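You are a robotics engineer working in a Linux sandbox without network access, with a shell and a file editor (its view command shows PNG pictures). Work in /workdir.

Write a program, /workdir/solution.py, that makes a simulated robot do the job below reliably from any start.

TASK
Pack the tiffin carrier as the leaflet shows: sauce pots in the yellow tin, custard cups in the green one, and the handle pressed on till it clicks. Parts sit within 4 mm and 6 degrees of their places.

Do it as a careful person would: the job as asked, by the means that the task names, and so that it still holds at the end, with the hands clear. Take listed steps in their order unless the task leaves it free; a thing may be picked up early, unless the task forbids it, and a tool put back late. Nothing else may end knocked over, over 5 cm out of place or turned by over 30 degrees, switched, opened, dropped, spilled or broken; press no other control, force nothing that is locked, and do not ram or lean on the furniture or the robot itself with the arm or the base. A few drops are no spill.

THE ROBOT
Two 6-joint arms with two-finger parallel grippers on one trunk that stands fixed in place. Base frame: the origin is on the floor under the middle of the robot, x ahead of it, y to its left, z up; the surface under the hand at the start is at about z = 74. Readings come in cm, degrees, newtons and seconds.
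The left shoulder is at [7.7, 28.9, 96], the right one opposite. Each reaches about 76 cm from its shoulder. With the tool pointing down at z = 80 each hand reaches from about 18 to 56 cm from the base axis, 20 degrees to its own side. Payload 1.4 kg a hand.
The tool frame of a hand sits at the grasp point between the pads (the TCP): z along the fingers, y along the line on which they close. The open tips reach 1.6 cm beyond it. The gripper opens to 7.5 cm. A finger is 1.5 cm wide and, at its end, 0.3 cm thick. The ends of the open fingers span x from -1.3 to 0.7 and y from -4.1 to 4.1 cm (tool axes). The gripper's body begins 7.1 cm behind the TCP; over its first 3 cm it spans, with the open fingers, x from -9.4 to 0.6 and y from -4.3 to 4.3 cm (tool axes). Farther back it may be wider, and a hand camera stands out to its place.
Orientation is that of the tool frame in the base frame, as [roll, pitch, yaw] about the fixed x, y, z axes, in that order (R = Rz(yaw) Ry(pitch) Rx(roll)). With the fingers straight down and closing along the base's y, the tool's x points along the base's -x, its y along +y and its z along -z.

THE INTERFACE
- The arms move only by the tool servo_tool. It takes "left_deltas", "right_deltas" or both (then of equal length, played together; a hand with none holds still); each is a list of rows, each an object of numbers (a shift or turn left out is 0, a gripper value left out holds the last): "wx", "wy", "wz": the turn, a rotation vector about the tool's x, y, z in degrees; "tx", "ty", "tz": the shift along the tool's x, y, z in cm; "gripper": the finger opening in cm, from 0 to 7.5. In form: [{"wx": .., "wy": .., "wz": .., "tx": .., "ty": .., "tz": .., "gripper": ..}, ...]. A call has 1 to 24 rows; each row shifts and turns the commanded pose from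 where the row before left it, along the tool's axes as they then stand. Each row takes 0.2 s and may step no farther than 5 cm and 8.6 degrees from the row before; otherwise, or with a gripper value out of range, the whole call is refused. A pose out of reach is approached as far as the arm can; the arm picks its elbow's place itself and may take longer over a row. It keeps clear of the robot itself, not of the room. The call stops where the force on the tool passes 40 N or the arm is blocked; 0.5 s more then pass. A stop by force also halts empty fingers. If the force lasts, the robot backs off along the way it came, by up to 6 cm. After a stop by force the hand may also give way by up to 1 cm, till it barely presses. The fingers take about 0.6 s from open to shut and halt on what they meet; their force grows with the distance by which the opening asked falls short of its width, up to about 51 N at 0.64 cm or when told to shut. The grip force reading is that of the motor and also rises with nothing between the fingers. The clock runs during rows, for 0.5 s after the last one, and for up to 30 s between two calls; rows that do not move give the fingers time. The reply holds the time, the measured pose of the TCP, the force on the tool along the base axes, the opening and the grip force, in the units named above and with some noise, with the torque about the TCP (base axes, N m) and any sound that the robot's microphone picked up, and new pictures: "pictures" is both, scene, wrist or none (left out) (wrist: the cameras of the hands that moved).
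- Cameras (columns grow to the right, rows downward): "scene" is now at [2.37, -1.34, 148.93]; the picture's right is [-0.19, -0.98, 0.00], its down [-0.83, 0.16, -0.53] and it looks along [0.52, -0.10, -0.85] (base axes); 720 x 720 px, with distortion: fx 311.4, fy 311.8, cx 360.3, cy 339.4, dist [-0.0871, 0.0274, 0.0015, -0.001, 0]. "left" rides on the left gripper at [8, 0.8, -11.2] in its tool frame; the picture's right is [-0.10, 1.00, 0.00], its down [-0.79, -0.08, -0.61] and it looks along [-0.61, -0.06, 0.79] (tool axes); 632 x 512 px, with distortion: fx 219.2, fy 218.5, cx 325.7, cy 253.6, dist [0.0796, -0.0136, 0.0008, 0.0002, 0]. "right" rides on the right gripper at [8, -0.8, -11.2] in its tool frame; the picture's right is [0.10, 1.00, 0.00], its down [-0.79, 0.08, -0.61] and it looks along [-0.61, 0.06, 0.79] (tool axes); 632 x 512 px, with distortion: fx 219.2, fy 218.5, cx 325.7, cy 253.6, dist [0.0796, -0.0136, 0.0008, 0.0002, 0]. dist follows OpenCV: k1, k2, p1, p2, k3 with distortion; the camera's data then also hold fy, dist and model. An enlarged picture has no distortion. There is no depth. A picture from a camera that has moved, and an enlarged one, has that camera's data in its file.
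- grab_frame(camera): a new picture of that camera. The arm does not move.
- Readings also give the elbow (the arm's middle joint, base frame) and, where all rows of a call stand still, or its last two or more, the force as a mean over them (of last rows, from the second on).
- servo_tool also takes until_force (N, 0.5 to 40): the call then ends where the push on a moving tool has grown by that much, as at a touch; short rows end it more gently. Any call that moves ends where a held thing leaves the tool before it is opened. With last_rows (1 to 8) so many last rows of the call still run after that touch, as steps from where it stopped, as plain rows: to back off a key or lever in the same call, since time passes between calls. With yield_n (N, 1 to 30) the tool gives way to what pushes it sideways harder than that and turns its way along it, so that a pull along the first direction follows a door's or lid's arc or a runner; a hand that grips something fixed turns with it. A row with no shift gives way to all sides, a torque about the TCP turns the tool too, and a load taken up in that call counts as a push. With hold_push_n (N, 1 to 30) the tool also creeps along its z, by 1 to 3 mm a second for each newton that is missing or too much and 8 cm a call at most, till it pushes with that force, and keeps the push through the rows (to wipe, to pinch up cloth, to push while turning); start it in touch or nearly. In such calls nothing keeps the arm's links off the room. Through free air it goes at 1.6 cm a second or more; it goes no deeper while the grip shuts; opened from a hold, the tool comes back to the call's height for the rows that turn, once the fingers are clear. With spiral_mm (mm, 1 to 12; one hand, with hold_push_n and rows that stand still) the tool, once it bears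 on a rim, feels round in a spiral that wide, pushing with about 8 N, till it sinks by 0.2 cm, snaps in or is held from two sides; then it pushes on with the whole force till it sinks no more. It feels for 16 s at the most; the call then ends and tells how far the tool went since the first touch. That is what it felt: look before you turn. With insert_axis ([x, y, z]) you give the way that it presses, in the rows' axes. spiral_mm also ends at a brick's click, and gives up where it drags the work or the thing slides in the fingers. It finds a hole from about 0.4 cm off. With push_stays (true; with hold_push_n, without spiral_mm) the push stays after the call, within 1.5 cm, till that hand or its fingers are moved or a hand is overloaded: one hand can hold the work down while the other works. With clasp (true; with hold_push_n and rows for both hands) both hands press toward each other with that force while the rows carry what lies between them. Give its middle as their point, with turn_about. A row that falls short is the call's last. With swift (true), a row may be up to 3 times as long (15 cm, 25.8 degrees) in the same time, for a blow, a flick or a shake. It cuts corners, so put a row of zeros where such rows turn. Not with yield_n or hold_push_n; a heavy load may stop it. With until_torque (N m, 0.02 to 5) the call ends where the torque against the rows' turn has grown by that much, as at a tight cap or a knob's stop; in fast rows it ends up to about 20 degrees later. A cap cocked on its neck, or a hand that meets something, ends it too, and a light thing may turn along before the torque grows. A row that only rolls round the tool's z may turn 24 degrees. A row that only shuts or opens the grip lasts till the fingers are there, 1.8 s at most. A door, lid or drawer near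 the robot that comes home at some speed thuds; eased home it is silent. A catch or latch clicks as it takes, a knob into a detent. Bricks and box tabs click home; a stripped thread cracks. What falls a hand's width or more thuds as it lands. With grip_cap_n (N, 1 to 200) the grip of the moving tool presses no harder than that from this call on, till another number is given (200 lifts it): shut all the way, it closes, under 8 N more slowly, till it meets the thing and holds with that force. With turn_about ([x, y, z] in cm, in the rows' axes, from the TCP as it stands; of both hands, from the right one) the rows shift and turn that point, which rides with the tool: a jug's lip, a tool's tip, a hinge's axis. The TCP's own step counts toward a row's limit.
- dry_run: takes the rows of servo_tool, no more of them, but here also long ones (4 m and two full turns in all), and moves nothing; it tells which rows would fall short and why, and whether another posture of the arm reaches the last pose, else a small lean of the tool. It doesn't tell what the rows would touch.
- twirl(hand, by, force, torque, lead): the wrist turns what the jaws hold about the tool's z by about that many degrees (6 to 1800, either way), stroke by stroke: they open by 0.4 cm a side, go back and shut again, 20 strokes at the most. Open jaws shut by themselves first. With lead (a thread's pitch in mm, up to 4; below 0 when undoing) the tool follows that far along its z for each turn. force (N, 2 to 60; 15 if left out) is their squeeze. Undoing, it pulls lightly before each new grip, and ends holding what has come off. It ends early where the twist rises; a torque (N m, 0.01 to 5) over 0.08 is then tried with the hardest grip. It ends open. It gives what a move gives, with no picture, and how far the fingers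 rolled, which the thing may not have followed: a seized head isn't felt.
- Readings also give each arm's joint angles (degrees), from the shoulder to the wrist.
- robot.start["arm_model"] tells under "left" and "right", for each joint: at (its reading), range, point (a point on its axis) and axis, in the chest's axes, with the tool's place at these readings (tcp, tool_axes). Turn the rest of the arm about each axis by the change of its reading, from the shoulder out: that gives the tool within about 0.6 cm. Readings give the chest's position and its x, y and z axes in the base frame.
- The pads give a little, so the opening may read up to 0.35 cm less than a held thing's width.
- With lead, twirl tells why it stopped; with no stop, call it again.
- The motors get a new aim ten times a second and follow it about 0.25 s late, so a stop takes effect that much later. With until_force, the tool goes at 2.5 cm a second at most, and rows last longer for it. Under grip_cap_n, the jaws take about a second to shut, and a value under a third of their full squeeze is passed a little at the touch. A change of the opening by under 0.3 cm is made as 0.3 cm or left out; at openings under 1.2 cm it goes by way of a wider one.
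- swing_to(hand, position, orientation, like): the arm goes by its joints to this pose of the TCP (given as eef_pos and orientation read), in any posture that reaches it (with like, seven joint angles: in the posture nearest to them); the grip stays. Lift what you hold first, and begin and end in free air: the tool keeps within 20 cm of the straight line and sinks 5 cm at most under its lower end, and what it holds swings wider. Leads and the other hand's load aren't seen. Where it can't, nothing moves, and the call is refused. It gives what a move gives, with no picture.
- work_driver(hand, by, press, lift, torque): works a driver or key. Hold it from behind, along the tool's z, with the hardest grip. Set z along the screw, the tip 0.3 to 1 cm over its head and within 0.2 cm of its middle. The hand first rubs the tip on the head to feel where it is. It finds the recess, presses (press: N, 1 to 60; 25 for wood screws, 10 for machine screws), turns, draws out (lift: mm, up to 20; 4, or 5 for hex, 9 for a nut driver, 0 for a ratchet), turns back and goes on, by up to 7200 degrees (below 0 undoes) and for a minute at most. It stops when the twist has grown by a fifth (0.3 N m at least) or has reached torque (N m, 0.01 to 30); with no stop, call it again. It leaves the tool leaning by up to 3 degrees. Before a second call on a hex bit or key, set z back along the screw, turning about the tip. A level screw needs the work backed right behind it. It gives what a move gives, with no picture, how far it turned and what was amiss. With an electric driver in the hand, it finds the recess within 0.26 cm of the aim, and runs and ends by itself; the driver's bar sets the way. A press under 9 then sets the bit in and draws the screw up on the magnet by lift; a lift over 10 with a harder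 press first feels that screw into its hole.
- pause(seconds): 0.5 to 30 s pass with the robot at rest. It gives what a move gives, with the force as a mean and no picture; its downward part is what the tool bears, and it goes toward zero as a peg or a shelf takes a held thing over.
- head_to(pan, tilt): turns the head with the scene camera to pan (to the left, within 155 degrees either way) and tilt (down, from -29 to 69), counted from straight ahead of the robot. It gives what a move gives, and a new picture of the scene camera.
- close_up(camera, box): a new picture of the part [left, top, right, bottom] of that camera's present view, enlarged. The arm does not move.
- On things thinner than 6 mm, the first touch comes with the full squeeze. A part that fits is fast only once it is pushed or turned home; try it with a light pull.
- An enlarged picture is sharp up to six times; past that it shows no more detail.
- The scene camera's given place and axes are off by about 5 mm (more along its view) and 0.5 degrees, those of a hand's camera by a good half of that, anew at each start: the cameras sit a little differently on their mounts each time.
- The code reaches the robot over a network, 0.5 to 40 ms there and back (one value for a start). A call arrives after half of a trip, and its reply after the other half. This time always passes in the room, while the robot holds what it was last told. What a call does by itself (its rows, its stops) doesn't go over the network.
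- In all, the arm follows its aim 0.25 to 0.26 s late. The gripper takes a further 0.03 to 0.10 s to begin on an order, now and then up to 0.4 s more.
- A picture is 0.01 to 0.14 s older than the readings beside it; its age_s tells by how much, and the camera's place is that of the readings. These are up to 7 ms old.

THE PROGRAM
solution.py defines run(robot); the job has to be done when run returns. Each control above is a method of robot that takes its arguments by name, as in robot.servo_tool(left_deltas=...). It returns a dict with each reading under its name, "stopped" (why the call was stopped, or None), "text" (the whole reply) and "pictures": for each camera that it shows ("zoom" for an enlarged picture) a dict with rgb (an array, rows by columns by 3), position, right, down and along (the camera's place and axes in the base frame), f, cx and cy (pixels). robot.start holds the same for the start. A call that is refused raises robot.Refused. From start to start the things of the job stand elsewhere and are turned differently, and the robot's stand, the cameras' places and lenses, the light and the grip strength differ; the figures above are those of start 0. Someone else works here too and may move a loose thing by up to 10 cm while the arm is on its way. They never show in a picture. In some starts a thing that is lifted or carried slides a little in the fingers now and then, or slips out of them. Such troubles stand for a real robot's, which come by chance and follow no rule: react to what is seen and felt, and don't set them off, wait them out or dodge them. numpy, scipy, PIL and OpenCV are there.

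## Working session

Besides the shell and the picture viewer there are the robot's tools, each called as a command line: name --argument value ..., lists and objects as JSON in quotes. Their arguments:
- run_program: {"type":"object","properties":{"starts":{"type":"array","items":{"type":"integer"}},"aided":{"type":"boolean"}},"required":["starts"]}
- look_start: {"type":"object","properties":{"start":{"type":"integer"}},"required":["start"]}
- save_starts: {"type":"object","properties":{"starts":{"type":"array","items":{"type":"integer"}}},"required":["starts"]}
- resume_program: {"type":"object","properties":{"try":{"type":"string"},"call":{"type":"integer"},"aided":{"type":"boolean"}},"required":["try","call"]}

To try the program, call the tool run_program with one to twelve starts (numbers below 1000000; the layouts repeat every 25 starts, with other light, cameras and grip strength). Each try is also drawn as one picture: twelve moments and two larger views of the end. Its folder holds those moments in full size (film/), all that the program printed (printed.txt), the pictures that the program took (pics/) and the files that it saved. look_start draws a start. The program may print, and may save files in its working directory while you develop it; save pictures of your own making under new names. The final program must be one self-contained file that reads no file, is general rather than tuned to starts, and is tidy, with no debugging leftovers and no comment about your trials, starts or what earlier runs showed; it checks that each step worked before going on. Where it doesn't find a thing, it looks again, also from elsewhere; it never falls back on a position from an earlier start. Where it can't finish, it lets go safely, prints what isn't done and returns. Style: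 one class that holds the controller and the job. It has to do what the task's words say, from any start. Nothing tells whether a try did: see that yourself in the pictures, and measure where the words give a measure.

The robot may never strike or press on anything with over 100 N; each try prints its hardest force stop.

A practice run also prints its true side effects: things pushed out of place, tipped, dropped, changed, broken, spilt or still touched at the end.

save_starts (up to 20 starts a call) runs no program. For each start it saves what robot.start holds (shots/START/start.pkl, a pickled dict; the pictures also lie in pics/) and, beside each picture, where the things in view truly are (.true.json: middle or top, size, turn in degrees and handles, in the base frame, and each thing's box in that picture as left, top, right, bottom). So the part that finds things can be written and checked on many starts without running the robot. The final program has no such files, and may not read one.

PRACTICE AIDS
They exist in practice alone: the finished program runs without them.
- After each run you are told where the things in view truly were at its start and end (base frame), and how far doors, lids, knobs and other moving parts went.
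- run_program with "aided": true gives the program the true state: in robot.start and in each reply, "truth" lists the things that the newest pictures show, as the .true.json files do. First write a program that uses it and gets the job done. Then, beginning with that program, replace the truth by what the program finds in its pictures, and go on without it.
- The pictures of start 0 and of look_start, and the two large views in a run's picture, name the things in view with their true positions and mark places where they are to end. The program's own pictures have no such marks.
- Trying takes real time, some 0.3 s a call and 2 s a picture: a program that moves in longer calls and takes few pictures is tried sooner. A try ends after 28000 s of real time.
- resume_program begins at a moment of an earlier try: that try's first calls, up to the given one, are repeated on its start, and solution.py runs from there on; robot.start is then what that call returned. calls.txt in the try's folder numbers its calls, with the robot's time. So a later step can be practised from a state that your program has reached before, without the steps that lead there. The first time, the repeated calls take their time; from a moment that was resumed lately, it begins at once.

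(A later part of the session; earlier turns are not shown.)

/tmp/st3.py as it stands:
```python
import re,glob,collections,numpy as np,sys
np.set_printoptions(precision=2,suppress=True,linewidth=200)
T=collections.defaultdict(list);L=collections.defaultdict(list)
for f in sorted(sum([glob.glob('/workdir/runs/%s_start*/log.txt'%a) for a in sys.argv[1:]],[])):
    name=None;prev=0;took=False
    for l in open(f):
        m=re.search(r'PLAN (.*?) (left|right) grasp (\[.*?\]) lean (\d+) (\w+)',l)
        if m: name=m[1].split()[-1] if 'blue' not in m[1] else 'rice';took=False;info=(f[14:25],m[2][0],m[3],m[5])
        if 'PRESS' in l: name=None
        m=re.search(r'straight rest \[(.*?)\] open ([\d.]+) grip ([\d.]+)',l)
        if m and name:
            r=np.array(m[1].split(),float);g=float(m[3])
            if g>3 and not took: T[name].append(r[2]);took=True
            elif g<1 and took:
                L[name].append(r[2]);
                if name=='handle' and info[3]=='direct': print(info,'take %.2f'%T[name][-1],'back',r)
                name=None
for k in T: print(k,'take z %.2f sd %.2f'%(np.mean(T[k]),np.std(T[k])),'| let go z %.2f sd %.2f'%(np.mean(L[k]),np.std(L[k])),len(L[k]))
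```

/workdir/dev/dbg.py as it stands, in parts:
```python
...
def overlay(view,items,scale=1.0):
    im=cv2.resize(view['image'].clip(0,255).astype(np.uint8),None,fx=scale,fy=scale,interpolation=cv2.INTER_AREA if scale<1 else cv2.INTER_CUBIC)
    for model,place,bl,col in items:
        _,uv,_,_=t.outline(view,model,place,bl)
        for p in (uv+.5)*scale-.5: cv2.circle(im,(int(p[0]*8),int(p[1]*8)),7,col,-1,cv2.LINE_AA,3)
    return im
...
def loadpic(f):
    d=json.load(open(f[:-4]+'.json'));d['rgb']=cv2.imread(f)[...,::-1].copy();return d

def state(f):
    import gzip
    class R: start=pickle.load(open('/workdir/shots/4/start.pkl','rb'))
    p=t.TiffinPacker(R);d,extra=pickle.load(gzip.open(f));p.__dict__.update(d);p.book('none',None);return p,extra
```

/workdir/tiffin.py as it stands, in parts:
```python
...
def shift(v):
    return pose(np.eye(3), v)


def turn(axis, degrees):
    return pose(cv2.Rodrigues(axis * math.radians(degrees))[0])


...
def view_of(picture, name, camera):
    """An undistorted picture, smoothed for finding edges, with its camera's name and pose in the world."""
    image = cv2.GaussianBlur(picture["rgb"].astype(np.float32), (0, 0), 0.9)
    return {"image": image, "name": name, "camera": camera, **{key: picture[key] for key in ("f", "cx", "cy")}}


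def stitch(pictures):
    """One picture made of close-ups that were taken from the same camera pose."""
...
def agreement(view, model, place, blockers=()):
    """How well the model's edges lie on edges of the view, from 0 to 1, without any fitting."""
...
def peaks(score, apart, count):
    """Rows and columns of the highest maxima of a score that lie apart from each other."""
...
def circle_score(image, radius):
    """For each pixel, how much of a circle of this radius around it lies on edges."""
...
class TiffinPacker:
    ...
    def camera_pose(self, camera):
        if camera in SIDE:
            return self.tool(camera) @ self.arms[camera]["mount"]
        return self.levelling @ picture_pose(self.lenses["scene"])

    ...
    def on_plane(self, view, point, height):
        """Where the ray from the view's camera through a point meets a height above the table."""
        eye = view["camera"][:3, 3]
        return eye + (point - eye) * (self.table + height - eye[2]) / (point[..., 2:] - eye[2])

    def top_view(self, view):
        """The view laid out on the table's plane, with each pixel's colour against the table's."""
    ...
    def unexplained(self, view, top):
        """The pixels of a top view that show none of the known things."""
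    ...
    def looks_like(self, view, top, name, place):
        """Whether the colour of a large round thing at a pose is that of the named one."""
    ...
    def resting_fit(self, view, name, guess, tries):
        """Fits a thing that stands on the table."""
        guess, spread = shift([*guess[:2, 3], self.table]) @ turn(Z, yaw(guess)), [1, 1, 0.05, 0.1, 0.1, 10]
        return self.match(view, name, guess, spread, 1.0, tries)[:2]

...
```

run_program --starts '[9,75,76,77,80,103,104,106]' --aided true

```text
start 9: the program ran to its end; ended at 743 s after 647 calls; force stops 0; side effects: none; picture: runs/042_start9/film.png
truly, at the start (base frame, cm): carrier frame middle [41.7, -13.7, 82.8], turned 150.0 degrees; blue tin middle [33.4, 7.6, 76.5], turned -9.0 degrees; yellow tin middle [50.6, 6.0, 76.5], turned -93.0 degrees; green tin middle [33.1, -34.5, 76.5], turned 83.0 degrees; sauce pot middle [33.2, 22.4, 75.4], turned 123.0 degrees; sauce pot middle [43.1, 19.4, 75.4], turned 161.0 degrees; custard cup middle [35.9, -61.9, 75.3], turned -74.0 degrees; custard cup middle [27.1, -48.1, 75.3], turned 168.0 degrees; cream lid middle [47.4, -32.9, 75.6], turned -80.0 degrees; carrier handle middle [63.2, -41.1, 75.3], turned -80.0 degrees; peg board middle [54.1, -48.1, 75.1], turned -90.0 degrees
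truly, at the end (base frame, cm): carrier frame middle [44.4, -12.6, 82.8], turned 114.0 degrees; blue tin middle [44.5, -12.8, 77.3], turned -66.0 degrees; yellow tin middle [44.4, -12.7, 81.8], turned -66.0 degrees; green tin middle [44.4, -12.7, 86.3], turned 114.0 degrees; sauce pot middle [43.2, -10.3, 81.4], turned -47.0 degrees; sauce pot middle [45.6, -15.3, 81.4], turned 170.0 degrees; cream lid middle [44.3, -12.8, 89.7], turned -57.0 degrees; carrier handle middle [44.4, -12.6, 93.2], turned 114.0 degrees
The tiffin carrier is packed.
packed 9

start 75: the program ran to its end; ended at 710 s after 591 calls; force stops 0; side effects: none; picture: runs/042_start75/film.png
truly, at the start (base frame, cm): carrier frame middle [52.9, -10.4, 82.8], turned -91.0 degrees; blue tin middle [37.3, 4.7, 76.5], turned -93.0 degrees; yellow tin middle [58.4, 9.3, 76.5], turned -112.0 degrees; green tin middle [34.0, -17.1, 76.5], turned 77.0 degrees; sauce pot middle [39.2, 32.4, 75.4], turned -88.0 degrees; sauce pot middle [45.0, 22.3, 75.4], turned 9.0 degrees; custard cup middle [50.7, -58.1, 75.3], turned 162.0 degrees; custard cup middle [42.5, -50.2, 75.3], turned -115.0 degrees; cream lid middle [55.1, -27.2, 75.6], turned 86.0 degrees; carrier handle middle [37.6, -40.8, 74.9], turned 148.0 degrees; peg board middle [57.0, -41.0, 75.1], turned -90.0 degrees
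truly, at the end (base frame, cm): carrier frame middle [46.9, -12.2, 82.8], turned -66.0 degrees; blue tin middle [47.0, -12.3, 77.3], turned -66.0 degrees; yellow tin middle [47.0, -12.3, 81.8], turned -66.0 degrees; green tin middle [47.1, -12.3, 86.3], turned 114.0 degrees; sauce pot middle [48.1, -14.8, 81.4], turned -109.0 degrees; sauce pot middle [45.9, -9.9, 81.4], turned -176.0 degrees; cream lid middle [47.2, -12.3, 89.7], turned 109.0 degrees; carrier handle middle [46.9, -12.2, 93.2], turned 115.0 degrees
The tiffin carrier is packed.
packed 9

start 76: the program ran to its end; ended at 744 s after 605 calls; force stops 0; side effects: none; picture: runs/042_start76/film.png
truly, at the start (base frame, cm): carrier frame middle [44.2, -7.7, 82.8], turned 178.0 degrees; blue tin middle [32.9, 12.2, 76.5], turned 17.0 degrees; yellow tin middle [52.4, 11.8, 76.5], turned 76.0 degrees; green tin middle [34.0, -24.0, 76.5], turned -90.0 degrees; sauce pot middle [50.9, 27.8, 75.4], turned 101.0 degrees; sauce pot middle [50.9, 34.9, 75.4], turned -148.0 degrees; custard cup middle [31.6, -36.2, 75.3], turned 119.0 degrees; custard cup middle [24.2, -22.9, 75.3], turned 66.0 degrees; cream lid middle [49.3, -22.2, 75.6], turned 76.0 degrees; carrier handle middle [49.0, -45.9, 75.8], turned -105.0 degrees; peg board middle [51.9, -38.2, 75.1], turned -63.0 degrees
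truly, at the end (base frame, cm): carrier frame middle [44.1, -6.8, 82.8], turned 121.0 degrees; blue tin middle [44.1, -7.0, 77.3], turned -59.0 degrees; yellow tin middle [44.0, -6.9, 81.8], turned -59.0 degrees; green tin middle [44.0, -6.8, 86.3], turned -59.0 degrees; sauce pot middle [45.4, -9.2, 81.4], turned 133.0 degrees; sauce pot middle [42.4, -4.6, 81.4], turned 18.0 degrees; custard cup middle [42.5, -4.5, 85.8], turned 75.0 degrees; custard cup middle [45.4, -9.2, 85.8], turned 172.0 degrees; cream lid middle [44.0, -6.8, 89.7], turned 91.0 degrees; carrier handle middle [44.1, -6.8, 93.2], turned 121.0 degrees
The tiffin carrier is packed.
packed 9

start 77: the program ran to its end; ended at 733 s after 616 calls; force stops 0; side effects: none; picture: runs/042_start77/film.png
truly, at the start (base frame, cm): carrier frame middle [50.9, -11.9, 82.8], turned -46.0 degrees; blue tin middle [32.2, 11.8, 76.5], turned -122.0 degrees; yellow tin middle [52.2, 5.8, 76.5], turned 4.0 degrees; green tin middle [28.2, -28.2, 76.5], turned 94.0 degrees; sauce pot middle [61.0, 24.3, 75.4], turned 120.0 degrees; sauce pot middle [39.9, 32.1, 75.4], turned 17.0 degrees; custard cup middle [41.6, -27.4, 75.3], turned -70.0 degrees; custard cup middle [27.0, -49.9, 75.3], turned 171.0 degrees; cream lid middle [54.7, -31.3, 75.6], turned -168.0 degrees; carrier handle middle [54.3, -49.5, 75.2], turned 159.0 degrees; peg board middle [45.7, -45.0, 75.1], turned -69.0 degrees; copper cooler middle [32.0, 80.6, 79.1], turned -90.0 degrees
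truly, at the end (base frame, cm): carrier frame middle [45.7, -13.3, 82.8], turned -68.0 degrees; blue tin middle [45.7, -13.4, 77.3], turned -68.0 degrees; yellow tin middle [45.7, -13.3, 81.8], turned 112.0 degrees; green tin middle [45.7, -13.3, 86.3], turned 112.0 degrees; sauce pot middle [44.6, -10.9, 81.4], turned -156.0 degrees; cream lid middle [45.6, -13.3, 89.7], turned -146.0 degrees; carrier handle middle [45.7, -13.3, 93.2], turned 112.0 degrees; peg board middle [45.7, -45.0, 75.1], turned -69.0 degrees
The tiffin carrier is packed.
packed 9

start 80: the program ran to its end; ended at 813 s after 668 calls; force stops 0; side effects: none; picture: runs/042_start80/film.png
truly, at the start (base frame, cm): carrier frame middle [37.6, -11.2, 82.8], turned 82.0 degrees; blue tin middle [38.6, 17.0, 76.5], turned -101.0 degrees; yellow tin middle [56.0, 5.0, 76.5], turned 118.0 degrees; green tin middle [36.8, -31.1, 76.5], turned -126.0 degrees; sauce pot middle [31.7, 34.0, 75.4], turned 178.0 degrees; sauce pot middle [50.3, 21.4, 75.4], turned -131.0 degrees; custard cup middle [54.9, -13.1, 75.3], turned -73.0 degrees; custard cup middle [31.4, -51.2, 75.3], turned -122.0 degrees; cream lid middle [54.9, -25.5, 75.6], turned 80.0 degrees; carrier handle middle [53.3, -48.8, 74.9], turned 177.0 degrees; peg board middle [57.0, -36.0, 75.1], turned -90.0 degrees
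truly, at the end (base frame, cm): carrier frame middle [42.4, -8.9, 82.8], turned 120.0 degrees; blue tin middle [42.5, -8.9, 77.3], turned -60.0 degrees; yellow tin middle [42.5, -9.0, 81.8], turned 121.0 degrees; green tin middle [42.4, -9.0, 86.3], turned -60.0 degrees; sauce pot middle [43.9, -11.3, 81.4], turned -121.0 degrees; sauce pot middle [41.0, -6.6, 81.4], turned 139.0 degrees; custard cup middle [41.2, -6.5, 85.8], turned -42.0 degrees; cream lid middle [42.5, -9.0, 89.7], turned 110.0 degrees; carrier handle middle [42.4, -8.9, 93.2], turned 120.0 degrees
The tiffin carrier is packed.
packed 9

start 103: the program ran to its end; ended at 829 s after 627 calls; force stops 0; side effects: none; picture: runs/042_start103/film.png
truly, at the start (base frame, cm): carrier frame middle [40.0, -18.0, 82.8], turned -169.0 degrees; blue tin middle [39.2, 0.3, 76.5], turned 71.0 degrees; yellow tin middle [58.5, 0.3, 76.5], turned 36.0 degrees; green tin middle [36.3, -35.9, 76.5], turned -27.0 degrees; sauce pot middle [35.6, 18.4, 75.4], turned -108.0 degrees; sauce pot middle [56.3, 13.8, 75.4], turned 177.0 degrees; custard cup middle [67.4, -58.0, 75.3], turned -8.0 degrees; custard cup middle [42.2, -58.9, 75.3], turned 46.0 degrees; cream lid middle [58.8, -27.1, 75.6], turned -35.0 degrees; carrier handle middle [47.8, -61.3, 74.9], turned 91.0 degrees; peg board middle [57.0, -46.0, 75.1], turned -90.0 degrees; copper cooler middle [37.0, 75.6, 79.1], turned -90.0 degrees
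truly, at the end (base frame, cm): carrier frame middle [44.1, -15.6, 82.8], turned 107.0 degrees; blue tin middle [44.2, -15.7, 77.3], turned 107.0 degrees; yellow tin middle [44.3, -15.6, 81.8], turned 107.0 degrees; green tin middle [44.2, -15.7, 86.3], turned -73.0 degrees; sauce pot middle [45.1, -18.3, 81.4], turned -140.0 degrees; cream lid middle [44.3, -15.7, 89.7], turned -18.0 degrees; carrier handle middle [44.1, -15.6, 93.2], turned 107.0 degrees
The tiffin carrier is packed.
packed 9

start 104: the program ran to its end; ended at 1187 s after 761 calls; force stops 0; side effects: none; picture: runs/042_start104/film.png
truly, at the start (base frame, cm): carrier frame middle [46.9, -10.3, 82.8], turned -89.0 degrees; blue tin middle [37.0, 9.6, 76.5], turned 168.0 degrees; yellow tin middle [31.2, -10.1, 76.5], turned 78.0 degrees; green tin middle [39.0, -29.0, 76.5], turned -90.0 degrees; sauce pot middle [54.9, 8.6, 75.4], turned -6.0 degrees; sauce pot middle [51.4, 20.6, 75.4], turned -91.0 degrees; custard cup middle [33.6, -42.6, 75.3], turned 132.0 degrees; custard cup middle [35.3, -50.8, 75.3], turned -77.0 degrees; cream lid middle [62.8, -10.5, 75.6], turned -23.0 degrees; carrier handle middle [61.2, -37.5, 75.7], turned -45.0 degrees; peg board middle [60.8, -43.3, 75.1], turned -114.0 degrees
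truly, at the end (base frame, cm): carrier frame middle [45.7, -11.5, 82.8], turned -65.0 degrees; blue tin middle [45.8, -11.6, 77.3], turned 115.0 degrees; yellow tin middle [45.7, -11.5, 81.8], turned 116.0 degrees; green tin middle [45.6, -11.4, 86.3], turned -65.0 degrees; sauce pot middle [44.6, -9.2, 81.4], turned 79.0 degrees; cream lid middle [45.7, -11.4, 89.7], turned -28.0 degrees; carrier handle middle [45.7, -11.5, 93.2], turned 115.0 degrees
The tiffin carrier is packed.
packed 9

start 106: the program ran to its end; ended at 780 s after 618 calls; force stops 0; side effects: none; picture: runs/042_start106/film.png
truly, at the start (base frame, cm): carrier frame middle [42.2, -13.6, 82.8], turned -8.0 degrees; blue tin middle [41.0, 1.5, 76.5], turned 0.0 degrees; yellow tin middle [46.6, 20.4, 76.5], turned 82.0 degrees; green tin middle [37.4, -38.0, 76.5], turned -45.0 degrees; sauce pot middle [35.2, 19.9, 75.4], turned -103.0 degrees; sauce pot middle [54.9, -0.1, 75.4], turned 14.0 degrees; custard cup middle [65.5, -54.3, 75.3], turned -115.0 degrees; custard cup middle [60.4, -28.2, 75.3], turned -12.0 degrees; cream lid middle [61.8, -14.3, 75.6], turned 127.0 degrees; carrier handle middle [42.9, -60.8, 74.9], turned -154.0 degrees; peg board middle [57.0, -46.0, 75.1], turned -90.0 degrees
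truly, at the end (base frame, cm): carrier frame middle [46.2, -14.5, 82.8], turned -69.0 degrees; blue tin middle [46.2, -14.5, 77.3], turned 111.0 degrees; yellow tin middle [46.2, -14.5, 81.8], turned -69.0 degrees; green tin middle [46.2, -14.5, 86.3], turned -69.0 degrees; sauce pot middle [47.3, -17.1, 81.4], turned -101.0 degrees; sauce pot middle [45.3, -12.1, 81.4], turned -121.0 degrees; custard cup middle [47.1, -17.1, 85.8], turned 25.0 degrees; cream lid middle [46.3, -14.6, 89.7], turned 132.0 degrees; carrier handle middle [46.2, -14.5, 93.2], turned 111.0 degrees
The tiffin carrier is packed.
packed 9
```

```bash
cd /workdir; ./sm 042 20; python3 dev/st2.py 042 | tail -5; python3 /tmp/st3.py 042 | cut -c1-150 | grep -v "^[a-z]* take"
```

```text
== runs/042_start103 16 plans 627   828s  The tiffin carrier is packed.
278   363s TROUBLE the right arm was stopped: stopped in row 6 (right hand): the held thing left the tool; the commanded pose is now the measured one
   TEXT heard: snap
== runs/042_start104 19 plans 761  1186s  The tiffin carrier is packed.
106   107s SEARCH yellow tin
135   187s TROUBLE the yellow tin is nowhere to be seen
140   192s SEARCH yellow tin
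169   272s TROUBLE the yellow tin is nowhere to be seen
174   276s SEARCH yellow tin
203   357s TROUBLE the yellow tin is nowhere to be seen
208   361s SEARCH yellow tin
311   529s TROUBLE the right arm was stopped: stopped in row 12 (right hand): the held thing left the tool; the commanded pose is now the measured one
449   798s TROUBLE the right arm was stopped: stopped in row 7 (right hand): the held thing left the tool; the commanded pose is now the measured one
506   875s TROUBLE the right arm was stopped: stopped in row 7 (right hand): the held thing left the tool; the commanded pose is now the measured one
599   991s TROUBLE the right arm was stopped: stopped in row 8 (right hand): the held thing left the tool; the commanded pose is now the measured one
608  1003s TROUBLE the second cup is not where it was
   TEXT heard: snap
== runs/042_start106 15 plans 618   779s  The tiffin carrier is packed.
   TEXT heard: snap
== runs/042_start75 13 plans 591   709s  The tiffin carrier is packed.
   TEXT heard: snap
== runs/042_start76 13 plans 605   744s  The tiffin carrier is packed.
   TEXT heard: snap
== runs/042_start77 15 plans 616   732s  The tiffin carrier is packed.
 43    44s TROUBLE the right arm was stopped: row 1 (row 1: the arm can't take that pose from this posture; short by 0.0 cm and 5.0 degrees)
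343   416s TROUBLE the right arm was stopped: row 1 (row 1: the arm would meet the robot's body; short by 0.6 cm and 1.0 degrees)
   TEXT heard: snap
== runs/042_start80 17 plans 668   812s  The tiffin carrier is packed.
 65    79s TROUBLE the left arm was stopped: stopped in row 6 (left hand): the held thing left the tool; the commanded pose is now the measured one
 83   106s TROUBLE the left arm was stopped: stopped in row 7 (left hand): the held thing left the tool; the commanded pose is now the measured one
553   668s TROUBLE the handle is not where it was
   TEXT heard: snap
== runs/042_start9 13 plans 647   743s  The tiffin carrier is packed.
   TEXT heard: snap
tin 24 meas-true mean [-0.01  0.03] sd [0.05 0.04] | true mean [ 0.06 -0.06] sd [0.07 0.07] | meas mean [ 0.05 -0.03] sd [0.04 0.07]
pot 16 meas-true mean [-0.03  0.05] sd [0.07 0.04] | true mean [ 0.02 -0.1 ] sd [0.14 0.06] | meas mean [-0.01 -0.05] sd [0.09 0.06]
cup 16 meas-true mean [0.02 0.03] sd [0.07 0.04] | true mean [ 0.02 -0.04] sd [0.11 0.09] | meas mean [ 0.04 -0.01] sd [0.07 0.09]
lid 8 meas-true mean [0.03 0.02] sd [0.06 0.04] | true mean [ 0.05 -0.06] sd [0.12 0.09] | meas mean [ 0.08 -0.04] sd [0.1  0.09]
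handle 8 meas-true mean [-0.01  0.02] sd [0.03 0.01] | true mean [0. 0.] sd [0. 0.] | meas mean [-0.01  0.02] sd [0.03 0.01]
('042_start10', 'l', '[-0.5 -1.1  4.9]', 'direct') take 0.41 back [ 0.02  0.02  0.99 -0.96 -0.42  0.38]
('042_start10', 'r', '[-0.4  1.1  5.1]', 'direct') take 1.04 back [-0.04 -0.25 -0.31 -0.34  0.25 -0.46]
('042_start10', 'l', '[-0.7 -1.   4.8]', 'direct') take 0.03 back [-0.13 -0.11 -0.26  0.2   0.04 -0.2 ]
('042_start75', 'r', '[-0.2 -1.   4.9]', 'direct') take -0.04 back [-0.07 -0.18  0.09 -0.03 -0.23 -0.5 ]
('042_start76', 'r', '[-0.2 -1.   4.9]', 'direct') take 0.35 back [-0.09 -0.08  0.11  0.05  0.02 -0.1 ]
('042_start77', 'r', '[-0.5 -1.1  5.1]', 'direct') take 0.18 back [-0.01 -0.04 -0.43 -0.47  0.32 -0.26]
('042_start80', 'r', '[-0.2 -1.   5.1]', 'direct') take 0.46 back [-0.13 -0.02 -0.13  0.57  0.54  0.18]
('042_start9/', 'r', '[-0.2  1.   5.1]', 'direct') take 0.47 back [-0.04  0.13 -0.08 -0.53  0.43  0.19]
```

```bash
cd /workdir && ./ctx 042_start104 98 140 | cut -c1-160; ./ctx 042_start104 208 235 | cut -c1-160;  cat > /tmp/tv2.py <<'E'
import sys;sys.path.insert(0,'/workdir/dev')
from dbg import *
import glob
d=sys.argv[1]
print(sorted(x.split('/')[-1] for x in glob.glob(d+'/s*.pkz')))
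E
python3 /tmp/tv2.py runs/042_start104; ls runs/042_start104/pics | grep png | sed -n 55,80p
```

```text
 98 95s straight rest [0.02 0.01 0.07 0. 0.01 -0.1 ] open 0.41 grip 53.5
100 98s straight rest [-0.6 0.63 -0.67 1.41 1.15 -0.11] open 2.11 grip 0.1
102 107s travel left [20.5 45.7 107.3] rest [0.2 0.3 -0.4 -0.9 0.5 0.6] q [-45. -15. 94. 82. 90. -0.]
105 107s fit#55 scene handle q0.75 d [-0.13 0.08 0.16 0.13 0. 0.02] [-1. 0.2 0.2] 0
105 107s fit#56 scene handle q0.75 d [-0.13 0.07 0.16 8.43 -8.28 0.84] [-1. 0.2 0.2] 0
105 107s fit#57 scene handle q0.76 d [-0.12 0.08 0.15 -8.22 8.3 -0.8 ] [-1. 0.2 0.2] 0
105 107s SURVEY missing ['yellow tin'] table 74.08 handle [-1. 0.2 0.2] 0; frame [-0.7 0.1 0.1] -0
106 107s fit#58 scene frame q0.72 d [-0.16 -0.09 -0. 0.03 0. 0.92] [-0.8 0.1 0.1] 1
106 107s fit#59 scene blue tin q0.88 d [0.08 -0.09 0. -0.05 -0.02 -0.36] [-1. 0.1 0.3] 0
106 107s PACKED blue tin [0.12 0.03 0.79] lean 0.1 true [([0.18, 0.14, 3.3], 0)]
106 107s fit#60 scene frame q0.80 d [0. -0.01 0. 0.05 0. -0.22] [-0.8 0.1 0.1] 0
106 107s SEARCH yellow tin
107 114s travel right [47. -14.6 100.2] rest [0. -0.5 -0.3 -0.5 0.2 -0.1] q [20. 31. 59. 68. 89. 0.]
108 114s fit#61 hand yellow tin q0.26 d [-0.39 0.42 -0. -0. 0. 1.05] 
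108 114s fit#62 hand yellow tin q0.25 d [0.04 0.03 -0. -0. -0. 0.01] 
108 114s fit#63 hand yellow tin q0.17 d [0.02 -0.84 -0. 0. 0. -1.07] 
108 114s fit#64 hand yellow tin q0.21 d [-0.04 0.09 -0. -0. 0. -0.23] 
108 114s fit#65 hand yellow tin q0.19 d [-0.98 0.48 -0. 0. 0. 0.19] 
108 114s fit#66 hand yellow tin q0.34 d [0.3 0.23 0. 0. 0. -0.43] 
108 114s fit#67 hand yellow tin q0.21 d [1.23 -0.59 0. -0. 0. 1.44] 
109 118s travel right [46.8 -23.5 100.2] rest [-0. -0. 0.3 0.3 -0.3 -0. ] q [8. 25. 70. 65. 89. 0.]
110 118s fit#68 hand yellow tin q0.37 d [1.24 0.54 0. -0. 0. -0.82] 
110 118s fit#69 hand yellow tin q0.30 d [-0.7 0.25 -0. -0. 0.01 -1.06] 
110 118s fit#70 hand yellow tin q0.22 d [0.17 -0.7 0. -0. -0. -0.24] 
110 118s fit#71 hand yellow tin q0.14 d [0.07 0.03 0. -0. 0. -0.3 ] 
110 118s fit#72 hand yellow tin q0.26 d [0.98 -0.94 -0. 0. 0. -1.31] 
110 118s fit#73 hand yellow tin q0.18 d [-0.23 -0.64 -0. -0. 0. -1. ] 
110 118s fit#74 hand yellow tin q0.14 d [0.02 0.06 0. -0. -0. 1.16] 
111 123s travel right [20.8 -45.1 107.4] rest [0. 0. -0.4 0.6 0.5 -0.1] q [-45. -14. 93. 82. 90. -0.]
113 129s travel left [42.5 9.6 97. ] rest [-0.2 -0.1 -0.3 0.1 0.3 0.5] q [28. 11. 98. 35. 86. -1.]
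114 129s fit#75 hand yellow tin q0.23 d [1.15 -1.38 0.01 0. 0. -1.17] 
114 129s fit#76 hand yellow tin q0.19 d [0.54 -0.98 0. 0. 0. -1.85] 
114 129s fit#77 hand yellow tin q0.14 d [-0.78 -0.46 -0. 0. 0. 0.36] 
114 129s fit#78 hand yellow tin q0.11 d [0.22 0.87 -0. -0. -0. -0.54] 
114 129s fit#79 hand yellow tin q0.12 d [-0.15 0.12 -0. -0. 0. -0.27] 
114 129s fit#80 hand yellow tin q0.24 d [0.66 -1.59 0.01 0. 0. 2.64] 
114 129s fit#81 hand yellow tin q0.09 d [-0.05 -0.01 0. -0. -0. 0.43] 
116 136s travel left [20.5 45.7 107.3] rest [-0.1 0.1 0.1 -0.1 -0.1 -0.2] q [-44. -14. 94. 82. 90. 1.]
117 140s travel right [47.1 -43.2 100.2] rest [0. -0.2 -0.3 -0.1 0.5 0.1] q [-18. 29. 63. 67. 89. 1.]
118 140s fit#82 hand yellow tin q0.16 d [-0.09 0.15 -0. -0. -0. -1.65] 
118 140s fit#83 hand yellow tin q0.22 d [0.71 0.76 0. -0. 0. -2.39] 
118 140s fit#84 hand yellow tin q0.13 d [1.04 -0.43 0.01 0. -0. -0.42] 
118 140s fit#85 hand yellow tin q0.13 d [-1.23 0.8 -0.01 -0. 0. 0.77] 
118 140s fit#86 hand yellow tin q0.19 d [-0.02 0.22 -0. -0. 0. -0.71] 
118 140s fit#87 hand yellow tin q0.14 d [-0.08 -0.04 0. 0. -0. -1.8 ] 
118 140s fit#88 hand yellow tin q0.15 d [1.36 0.32 0. 0. -0. 0.36] 
119 145s travel right [20.8 -45.1 107.4] rest [-0. 0.1 -0.2 0.4 0.2 -0.2] q [-45. -14. 94. 82. 90. -0.]
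120 150s travel left [46.7 26.7 100.2] rest [0. -0.3 -0.3 0. 0.5 0.2] q [3. 22. 72. 64. 87. -1.]
121 150s fit#89 hand yellow tin q0.19 d [-0.4 -0.58 -0. 0. 0. 7.09] 
121 150s fit#90 hand yellow tin q0.09 d [-1.32 -0.7 -0. 0. -0. 2.54] 
121 150s fit#91 hand yellow tin q0.12 d [-0.44 -0.36 -0. -0. 0. 0.37] 
121 150s fit#92 hand yellow tin q0.07 d [1.15 0.17 0. 0. 0. 1.16] 
121 150s fit#93 hand yellow tin q0.12 d [0.13 -0.19 0. -0. 0. 1.99] 
121 150s fit#94 hand yellow tin q0.04 d [0.28 0.34 0. -0. -0. -0.44] 
121 150s fit#95 hand yellow tin q0.10 d [-0.72 -0.62 -0. 0. -0. 1.25] 
122 156s travel left [20.5 45.7 107.3] rest [-0.1 0.1 -0.1 0. 0.1 -0.1] q [-45. -14. 94. 82. 90. 0.]
123 159s travel right [31.6 -22.7 101.6] rest [0. 0. -0.1 -0.3 -0. 0.4] q [15. 5. 90. 79. 89. 0.]
124 159s fit#96 hand yellow tin q0.39 d [0.68 1.66 0. 0. 0.01 -1.15] 
124 159s fit#97 hand yellow tin q0.22 d [0.06 -0.03 -0. -0. -0. -0.65] 
124 159s fit#98 hand yellow tin q0.20 d [0.06 0.07 0. -0. -0. -0.26] 
124 159s fit#99 hand yellow tin q0.23 d [-0.16 0.73 0. 0. 0. 0.91] 
124 159s fit#100 hand yellow tin q0.20 d [-0.01 0.19 0. -0. 0. 1.02] 
124 159s fit#101 hand yellow tin q0.14 d [-0.54 -0.97 -0. -0. 0. -1. ] 
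124 159s fit#102 hand yellow tin q0.13 d [-0.5 -0.39 0. 0. -0. 2.09] 
125 164s travel right [20.8 -45.1 107.4] rest [-0. -0. -0.1 0.3 0.1 -0.3] q [-45. -14. 94. 82. 90. -0.]
127 170s travel left [32.6 3.4 96.6] rest [-0.5 0.1 -0.3 0.8 0.8 0.3] q [43. 29. 68. 75. 87. -1.]
128 170s fit#103 hand yellow tin q0.16 d [-0.11 -1.47 0. 0. 0.01 -0.27] 
128 170s fit#104 hand yellow tin q0.54 d [0.22 1.92 -0.03 0.03 0.02 -0.57] 
128 170s fit#105 hand yellow tin q0.16 d [-0.56 -0.56 0. 0. -0. 0.5 ] 
128 170s fit#106 hand yellow tin q0.19 d [-0.76 -0.52 -0. -0. 0. -0.39] 
128 170s fit#107 hand yellow tin q0.29 d [-0.05 -0.16 -0. -0. 0. -1.27] 
128 170s fit#108 hand yellow tin q0.08 d [-0.58 0.59 0. -0. -0. -0.31] 
128 170s fit#109 hand yellow tin q0.16 d [0.09 0.05 -0. 0. -0. 0.73] 
130 178s travel left [20.5 45.7 107.3] rest [0.2 0.4 0.1 0.2 0.1 -0.2] q [-45. -15. 95. 82. 90. 0.]
131 180s travel right [31.8 -44.8 101.6] rest [-0.1 0.1 -0. 0.1 0.2 0.3] q [-30. 12. 82. 80. 89. 1.]
132 180s fit#110 hand yellow tin q0.24 d [1.21 -0.19 0. -0. 0. 1.8 ] 
132 180s fit#111 hand yellow tin q0.13 d [-0.98 -0.05 -0. -0. 0. -0.75] 
132 180s fit#112 hand yellow tin q0.15 d [-0.27 -0.2 0. 0. -0. -3.02] 
132 180s fit#113 hand yellow tin q0.13 d [0.54 -0.91 0. 0. -0. -0.27] 
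132 180s fit#114 hand yellow tin q0.10 d [0.96 0.21 0. -0. 0. -0.8 ] 
132 180s fit#115 hand yellow tin q0.22 d [0.07 0.04 0. -0. -0. -0.99] 
132 180s fit#116 hand yellow tin q0.20 d [0.54 0.75 0. -0. 0. -0.54] 
133 184s travel right [20.8 -45.1 107.4] rest [0.1 -0.1 -0.1 0.2 0.2 -0.2] q [-45. -14. 94. 82. 90. -0.]
134 187s travel left [31.5 26.4 101.6] rest [-0.2 -0.1 -0.1 0. 0.4 0.3] q [7. 3. 92. 78. 87. -1.]
135 187s fit#117 hand yellow tin q0.10 d [-0.77 -0.8 -0. -0. 0. -0.59] 
135 187s fit#118 hand yellow tin q0.13 d [0.99 -0.23 0. 0. 0. -3.04] 
135 187s fit#119 hand yellow tin q0.06 d [-0. -0.03 -0. 0. 0. -0.3 ] 
135 187s fit#120 hand yellow tin q0.06 d [-0.03 -0.09 0. 0. 0. -0.33] 
135 187s fit#121 hand yellow tin q0.14 d [-0.24 1. -0. -0. 0. -0.1 ] 
135 187s fit#122 hand yellow tin q0.05 d [-0.01 -0.75 0. -0. -0. 0.12] 
135 187s fit#123 hand yellow tin q0.09 d [-0.13 0.07 -0. 0. 0. -0.36] 
135 187s TROUBLE the yellow tin is nowhere to be seen
136 192s travel left [20.5 45.7 107.3] rest [0. 0.2 -0. 0.3 -0. -0.1] q [-45. -14. 94. 82. 90. 0.]
139 192s fit#124 scene handle q0.75 d [-0.09 0.05 0.12 -0.2 0.24 -0.02] [-1.1 0.2 0.3] 0
139 192s fit#125 scene handle q0.74 d [-0.09 0.05 0.12 8.12 -8.05 0.78] [-1.1 0.2 0.3] 0
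139 192s fit#126 scene handle q0.74 d [-0.09 0.05 0.11 -8.51 8.52 -0.82] [-1.1 0.2 0.3] 0
139 192s SURVEY missing ['yellow tin'] table 74.08 handle [-1.1 0.2 0.3] 0; frame [-0.7 0.1 0.1] 0
140 192s fit#127 scene frame q0.71 d [-0.05 -0.03 -0. 0.02 0.01 0.22] [-0.8 0.1 0.1] 1
140 192s fit#128 scene blue tin q0.89 d [0.08 -0.09 0. -0.06 -0.05 -0.32] [-1. 0.1 0.3] 0
140 192s PACKED blue tin [0.12 0.03 0.79] lean 0.1 true [([0.18, 0.14, 3.3], 0)]
140 192s fit#129 scene frame q0.80 d [0. -0.01 0. 0.04 0.01 -0.19] [-0.8 0.1 0.1] 0
140 192s SEARCH yellow tin
208 361s fit#265 scene frame q0.72 d [-0.05 -0.03 -0. 0.02 0.01 0.23] [-0.8 0.1 0.1] 1
208 361s fit#266 scene blue tin q0.90 d [0.08 -0.09 0. -0.06 -0.05 -0.34] [-1. 0.1 0.3] 0
208 361s PACKED blue tin [0.12 0.03 0.79] lean 0.1 true [([0.18, 0.14, 3.3], 0)]
208 361s fit#267 scene frame q0.81 d [0. -0.01 0. 0.04 0.01 -0.2 ] [-0.8 0.1 0.1] 0
208 361s SEARCH yellow tin
209 368s travel right [47. -14.6 100.2] rest [0.1 -0.1 -0.4 -0.5 0.3 0.3] q [20. 30. 60. 68. 89. 0.]
210 368s fit#268 hand yellow tin q0.27 d [-0.06 -0.03 -0. 0. 0. -0.41] 
210 368s fit#269 hand yellow tin q0.26 d [-0.05 -1.09 -0. 0. -0. -1.01] 
210 368s fit#270 hand yellow tin q0.15 d [0.14 -0.48 0. -0. -0. 0.89] 
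210 368s fit#271 hand yellow tin q0.35 d [0.6 -0.12 -0. 0. -0. -0.61] 
210 368s fit#272 hand yellow tin q0.14 d [0.07 0.18 0. 0. -0. 0.58] 
210 368s fit#273 hand yellow tin q0.20 d [0.08 -0.72 0. -0. 0. 1.75] 
210 368s fit#274 hand yellow tin q0.19 d [-0.01 0.07 0. 0. -0.01 0.41] 
211 372s travel right [46.8 -23.5 100.2] rest [-0. -0. 0.4 0.2 -0.3 -0.1] q [8. 25. 70. 64. 89. 0.]
212 372s fit#275 hand yellow tin q0.26 d [0.28 -0.76 0. 0. 0. -0.41] 
212 372s fit#276 hand yellow tin q0.23 d [-0.3 -0.05 -0. -0. -0. 0.17] 
212 372s fit#277 hand yellow tin q0.36 d [1.13 0.57 0. 0. 0. -1.78] 
212 372s fit#278 hand yellow tin q0.15 d [0.02 -0.02 -0. 0. 0.01 0.16] 
212 372s fit#279 hand yellow tin q0.27 d [0.97 -0.92 -0. 0. 0. -1.31] 
212 372s fit#280 hand yellow tin q0.19 d [-0.32 0.9 -0. -0. 0. 0.51] 
212 372s fit#281 hand yellow tin q0.25 d [-0.2 -1.25 0. 0. -0. -0.15] 
213 377s travel right [20.8 -45.1 107.4] rest [0. -0. -0.4 0.8 0.5 -0.3] q [-45. -14. 94. 82. 90. -0.]
215 383s travel left [42.5 9.6 97. ] rest [-0.1 0.2 -0.3 0.3 0.6 0.5] q [28. 10. 99. 34. 87. -1.]
216 383s fit#282 hand yellow tin q0.16 d [0.77 0.71 0. -0. 0.01 0.76] 
216 383s fit#283 hand yellow tin q0.18 d [0.14 0.08 0. 0. 0. 0.97] 
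216 383s fit#284 hand yellow tin q0.15 d [-0.74 -0.64 0. -0. 0. -1.51] 
216 383s fit#285 hand yellow tin q0.15 d [0.34 0.29 -0. -0. 0. 0.03] 
216 383s fit#286 hand yellow tin q0.15 d [0.04 0.25 -0. -0. 0. -1.78] 
216 383s fit#287 hand yellow tin q0.08 d [0.07 0.01 -0. 0. 0. 0.17] 
216 383s fit#288 hand yellow tin q0.19 d [-0.09 -0.16 -0. -0. 0. -1.21] 
218 390s travel left [20.5 45.7 107.3] rest [0.1 -0. -0.1 -0. 0.1 -0.6] q [-45. -14. 94. 82. 90. 0.]
219 394s travel right [47.1 -43.2 100.2] rest [-0. -0. -0.3 -0. 0.5 0.3] q [-18. 29. 62. 67. 89. 1.]
220 394s fit#289 hand yellow tin q0.14 d [1.07 0.41 -0. -0. 0. 0.09] 
220 394s fit#290 hand yellow tin q0.26 d [0.53 -0.18 0. 0. 0. -7.7 ] 
220 394s fit#291 hand yellow tin q0.16 d [0.12 0.01 -0. -0. -0. -1.17] 
220 394s fit#292 hand yellow tin q0.23 d [1. 0.47 0. 0. -0. 2.2 ] 
220 394s fit#293 hand yellow tin q0.16 d [0.11 -0.12 -0. -0. 0. -0.24] 
220 394s fit#294 hand yellow tin q0.13 d [-0.11 0.05 0. 0. -0. -2.1 ] 
220 394s fit#295 hand yellow tin q0.13 d [0.79 -0.91 -0. 0. 0. 2.23] 
221 400s travel right [20.8 -45.1 107.4] rest [-0. -0. -0.1 0.3 0.1 -0.4] q [-45. -14. 94. 82. 90. -0.]
222 404s travel left [46.7 26.7 100.2] rest [0.1 0.1 -0.1 0. 0.5 0.5] q [4. 22. 72. 64. 87. -1.]
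223 404s fit#296 hand yellow tin q0.16 d [-0.34 -0.68 -0. -0. 0. 7.08] 
223 404s fit#297 hand yellow tin q0.05 d [0.7 -1.32 0. 0. 0. 0.14] 
223 404s fit#298 hand yellow tin q0.11 d [-0.52 -0.35 -0. -0. -0. 0. ] 
223 404s fit#299 hand yellow tin q0.11 d [-1.24 -1.01 -0. -0. 0. 2.49] 
223 404s fit#300 hand yellow tin q0.08 d [0.83 0.49 -0. -0. 0. 0.18] 
223 404s fit#301 hand yellow tin q0.04 d [0.49 0.6 0. -0. 0. -2.7 ] 
223 404s fit#302 hand yellow tin q0.10 d [0.07 -0.15 0. -0. 0. 1.89] 
224 410s travel left [20.5 45.7 107.3] rest [0.1 0.1 -0.2 0.1 -0. -0.2] q [-45. -14. 93. 83. 90. 0.]
225 413s travel right [31.6 -22.7 101.6] rest [0.1 -0. -0.1 -0.2 -0. 0.3] q [15. 5. 90. 79. 89. 0.]
226 413s fit#303 hand yellow tin q0.83 d [0.81 1.67 0. 0.02 0. 2.34] 
227 418s travel right [20.8 -45.1 107.4] rest [0.1 -0. -0. 0.3 0.2 -0.2] q [-45. -14. 94. 82. 90. -0.]
227 418s PLAN yellow tin right grasp [-0. -0.4 3.2] lean 16 direct [44.8 -11.4 79.4] yaw -65 cost 0.8 0.4s
230 425s travel right [29.8 -9.8 83.1] rest [-0.1 -0.1 -0.1 -0.2 0.2 0.2] q [40. 15. 121. 32. 102. 51.]
231 425s fit#304 hand yellow tin q0.96 d [-0.04 -0.23 -0.1 0.04 0.09 -0.02] 
232 426s settle 1 from [-0.16 -0.35 -2.21 -0.28 0.35 0.19] to [0.14 0.07 0.04 0.1 -0.15 0.22]
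233 426s fit#305 hand yellow tin q0.87 d [0.14 -0.05 -0.04 0.21 -0.05 -0.12] 
234 428s straight rest [0.02 -0.11 -0.09 0.05 -0.1 -0.55] open 2.34 grip 0.0
235 428s fit#306 hand yellow tin q0.83 d [-0.01 -0.06 -0.03 0.2 0.21 -0.06] 
['s021_frame.pkz', 's048_blue_tin.pkz', 's106_search.pkz', 's135_trouble.pkz', 's140_search.pkz', 's169_trouble.pkz', 's174_search.pkz', 's203_trouble.pkz', 's208_search.pkz', 's227_yellow_tin.pkz', 's273_first_pot.pkz', 's298_first_pot.pkz', 's311_trouble.pkz', 's318_first_pot.pkz', 's345_first_pot.pkz', 's370_first_pot.pkz', 's414_second_pot.pkz', 's439_second_pot.pkz', 's449_trouble.pkz', 's456_second_pot.pkz', 's496_green_tin.pkz', 's506_trouble.pkz', 's511_green_tin.pkz', 's548_first_cup.pkz', 's588_second_cup.pkz', 's599_trouble.pkz', 's605_second_cup.pkz', 's608_trouble.pkz', 's614_second_cup.pkz', 's655_lid.pkz', 's694_handle.pkz', 's739_press.pkz']
101_zoom.png
102_zoom.png
104_zoom.png
106_zoom.png
107_zoom.png
108_zoom.png
119_zoom.png
120_zoom.png
121_zoom.png
122_zoom.png
125_zoom.png
127_zoom.png
132_zoom.png
137_zoom.png
141_zoom.png
145_zoom.png
150_zoom.png
155_zoom.png
159_zoom.png
161_zoom.png
162_zoom.png
163_zoom.png
164_zoom.png
167_zoom.png
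169_zoom.png
174_zoom.png
```

```bash
cd /workdir && ./ctx 042_start104 0 50 | grep -v "hand \|straight\|settle" | cut -c1-160; ls runs/042_start104/pics | grep png | head -12; cat > /tmp/fl.py <<'E'
import sys;sys.path.insert(0,'/workdir/dev')
from dbg import *
import glob
d=sys.argv[1];p,_=state(d+'/'+sys.argv[2]);name=sys.argv[3]
view=t.view_of(t.stitch([loadpic(d+'/pics/%s_zoom.png'%z) for z in sys.argv[4:]]),'scene',p.camera_pose('scene'))
p.places.pop(name,None)
top=p.top_view(view)
free=cv2.dilate(p.unexplained(view,top).astype(np.uint8),np.ones((15,15),np.uint8))
sc=t.circle_score(top['image'],5.53/t.CELL)*free
model=p.model(name);items=[]
for cell in t.peaks(sc,5.53/t.CELL,7):
    g=t.shift(p.on_plane(view,top['grid'][cell],4.9)-t.Z*4.9)
    A=[t.agreement(view,model,g@t.turn(t.Z,a)) for a in range(0,180,4)];a=4*int(np.argmax(A))
    g=g@t.turn(t.Z,a);pl,q=p.resting_fit(view,name,g,1)
    print(g[:3,3],'score %.1f'%sc[cell],'angle',a,'agree %.2f'%max(A),'q %.2f'%q,pl[:3,3],p.looks_like(view,top,name,pl),'q8 %.2f'%p.resting_fit(view,name,g,8)[1])
    items.append((model,pl,[],(255,0,255)))
cv2.imwrite('/tmp/m.png',overlay(view,items[:3])[...,::-1])
E
python3 /tmp/fl.py runs/042_start104 s021_frame.pkz "yellow tin" 017 018
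```

```text
 6 8s SMALL#1 first pot [54. 8.9 75.4] lean 0 best q by stance [0.88, 0, 0] true ([54.9, 8.6, 75.4], 0)
 7 8s SMALL#2 second pot [50.5 21. 75.4] lean 1 best q by stance [0.89, 0, 0] true ([51.4, 20.6, 75.4], 0)
 8 8s SMALL#3 first cup [34.3 -50.5 75.3] lean 0 best q by stance [0.86, 0, 0] true ([35.3, -50.8, 75.3], 0)
 9 8s SMALL#4 second cup [32.6 -42.3 75.3] lean 0 best q by stance [0.86, 0, 0] true ([33.6, -42.6, 75.3], 0)
 10 8s fit#5 scene handle q0.68 d [-0.18 0.03 0.01 -7.51 4.09 -0.46] [-1.2 0.5 0.1] 1
 10 8s fit#6 scene handle q0.74 d [-0.13 -0.06 0.14 -1.15 -4.85 -0.72] [-1.2 0.4 0.2] 0
 10 8s fit#7 scene handle q0.46 d [0.01 -0.02 0.06 -4.91 5.36 0.41] [-1. 0.4 0.1] 1
 10 8s SURVEY missing ['yellow tin'] table 74.00 frame [-0.9 0.3 0.1] -1; handle [-1.2 0.4 0.2] 0
 11 8s fit#8 scene frame q0.85 d [-0.02 -0.03 -0.02 0.19 0.08 0.16] [-0.9 0.3 0. ] -0
 12 8s fit#9 scene blue tin q0.94 d [-0.05 -0.03 0.09 0.13 0.02 -0.01] [-0.9 0.4 0.3] -0
 13 8s fit#10 scene green tin q0.95 d [-0.06 0.01 0.04 0.14 0.04 0.08] [-1. 0.3 0.3] -0
 16 8s SMALL#11 first pot [54. 8.7 75.5] lean 0 best q by stance [0.88, 0, 0] true ([54.9, 8.6, 75.4], 0)
 17 8s SMALL#12 second pot [50.5 20.8 75.5] lean 1 best q by stance [0.89, 0, 0] true ([51.4, 20.6, 75.4], 0)
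 18 8s SMALL#13 first cup [34.4 -50.8 75.4] lean 0 best q by stance [0.84, 0, 0] true ([35.3, -50.8, 75.3], 0)
 19 8s SMALL#14 second cup [32.7 -42.5 75.4] lean 0 best q by stance [0.86, 0, 0] true ([33.6, -42.6, 75.3], 0)
 20 8s fit#15 scene handle q0.59 d [-0.2 0.08 0.04 -6.23 3.17 -0.41] [-0.6 0. -0.5] 1
 20 8s fit#16 scene handle q0.65 d [-0.27 0.09 0.19 1.19 -3.91 -0.2 ] [-0.7 0. -0.3] 0
 20 8s fit#17 scene handle q0.41 d [-0.06 0.02 0.16 -4.94 5.94 0.48] [-0.5 -0. -0.3] 1
 20 8s SURVEY missing ['yellow tin'] table 74.08 frame [-0.9 0.2 0.1] -0; handle [-0.8 0.1 -0.2] 0
 21 8s fit#18 scene frame q0.85 d [-0.03 -0.02 -0. 0.03 0.01 0.01] [-0.9 0.2 0.1] -0
 21 8s PLAN frame right grasp [6.8 -0.4 14.2] lean 16 direct [44.6 -11.2 74.1] yaw 116 cost 0.0 0.1s
 24 21s travel right [36.6 -28.9 90.7] rest [0.1 0.1 0. -0.4 -0.2 0.2] q [2. 14. 105. 56. 90. -0.]
 27 26s travel right [45.7 -16.9 95.8] rest [0.4 -0.2 0.2 -0.1 -1. -0.3] q [18. 29. 73. 62. 93. 17.]
 37 36s travel right [47.2 -17.3 89.9] rest [-0.1 0.2 0.2 1.4 0.2 0.1] q [16. 34. 79. 51. 88. -9.]
 44 48s travel right [20.8 -45.1 107.4] rest [0.2 -0.1 -0.4 0.8 0.9 -0.5] q [-45. -15. 94. 82. 90. -1.]
 47 48s fit#24 scene handle q0.74 d [-0.05 -0.01 0.22 -1.44 -1.2 -0.33] [-0.9 0.1 0. ] 0
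 47 48s fit#25 scene handle q0.74 d [-0.05 -0.01 0.22 6.95 -9.51 0.31] [-0.9 0.1 0. ] 0
 47 48s fit#26 scene handle q0.59 d [0.16 -0.14 0.17 -5.94 2.25 -0.8 ] [-0.7 -0.1 -0. ] 0
 47 48s SURVEY missing ['yellow tin'] table 74.08 handle [-0.9 0.1 0.1] 0; frame [-0.8 0.2 0. ] 0
 48 48s fit#27 scene frame q0.75 d [-0.04 -0.01 0. -0.05 0.01 0.02] [-0.8 0.1 0. ] 0
 48 48s PLAN blue tin left grasp [0.1 -5.4 5.3] lean 40 direct [44.8 -11.4 74.9] yaw -65 cost 1.0 0.2s
 TEXT heard: snap
000_left.png
000_right.png
000_scene.png
001_scene.png
005_zoom.png
006_zoom.png
007_zoom.png
008_zoom.png
009_zoom.png
010_zoom.png
011_zoom.png
012_zoom.pngTraceback (most recent call last):
  File "/tmp/fl.py", line 5, in <module>
    view=t.view_of(t.stitch([loadpic(d+'/pics/%s_zoom.png'%z) for z in sys.argv[4:]]),'scene',p.camera_pose('scene'))
                             ~~~~~~~^^^^^^^^^^^^^^^^^^^^^^^^^
  File "/workdir/dev/dbg.py", line 19, in loadpic
    d=json.load(open(f[:-4]+'.json'));d['rgb']=cv2.imread(f)[...,::-1].copy();return d
                ~~~~^^^^^^^^^^^^^^^^
FileNotFoundError: [Errno 2] No such file or directory: 'runs/042_start104/pics/018_zoom.json'
```

```bash
cd /workdir && python3 /tmp/fl.py runs/042_start104 s021_frame.pkz "yellow tin" 005 006
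```

```text
[28.7  -9.53 74.08] score 25.7 angle 64 agree 0.33 q 0.40 [28.77 -9.5  74.08] False q8 0.60
[71.87  4.48 74.08] score 15.8 angle 64 agree 0.21 q 0.29 [72.02  4.11 74.08] False q8 0.29
[28.7   0.56 74.08] score 14.2 angle 72 agree 0.16 q 0.22 [28.49  0.09 74.08] False q8 0.22
[ 54.63 -37.43  74.08] score 14.1 angle 80 agree 0.21 q 0.26 [ 54.75 -37.51  74.08] False q8 0.26
[35.71 -3.09 74.08] score 13.9 angle 76 agree 0.14 q 0.17 [35.66 -3.12 74.08] False q8 0.19
[ 36.69 -17.24  74.08] score 13.8 angle 120 agree 0.18 q 0.25 [ 36.09 -16.93  74.08] False q8 0.26
[ 33.61 -37.99  74.08] score 13.7 angle 80 agree 0.13 q 0.19 [ 34.62 -39.    74.08] False q8 0.20
```

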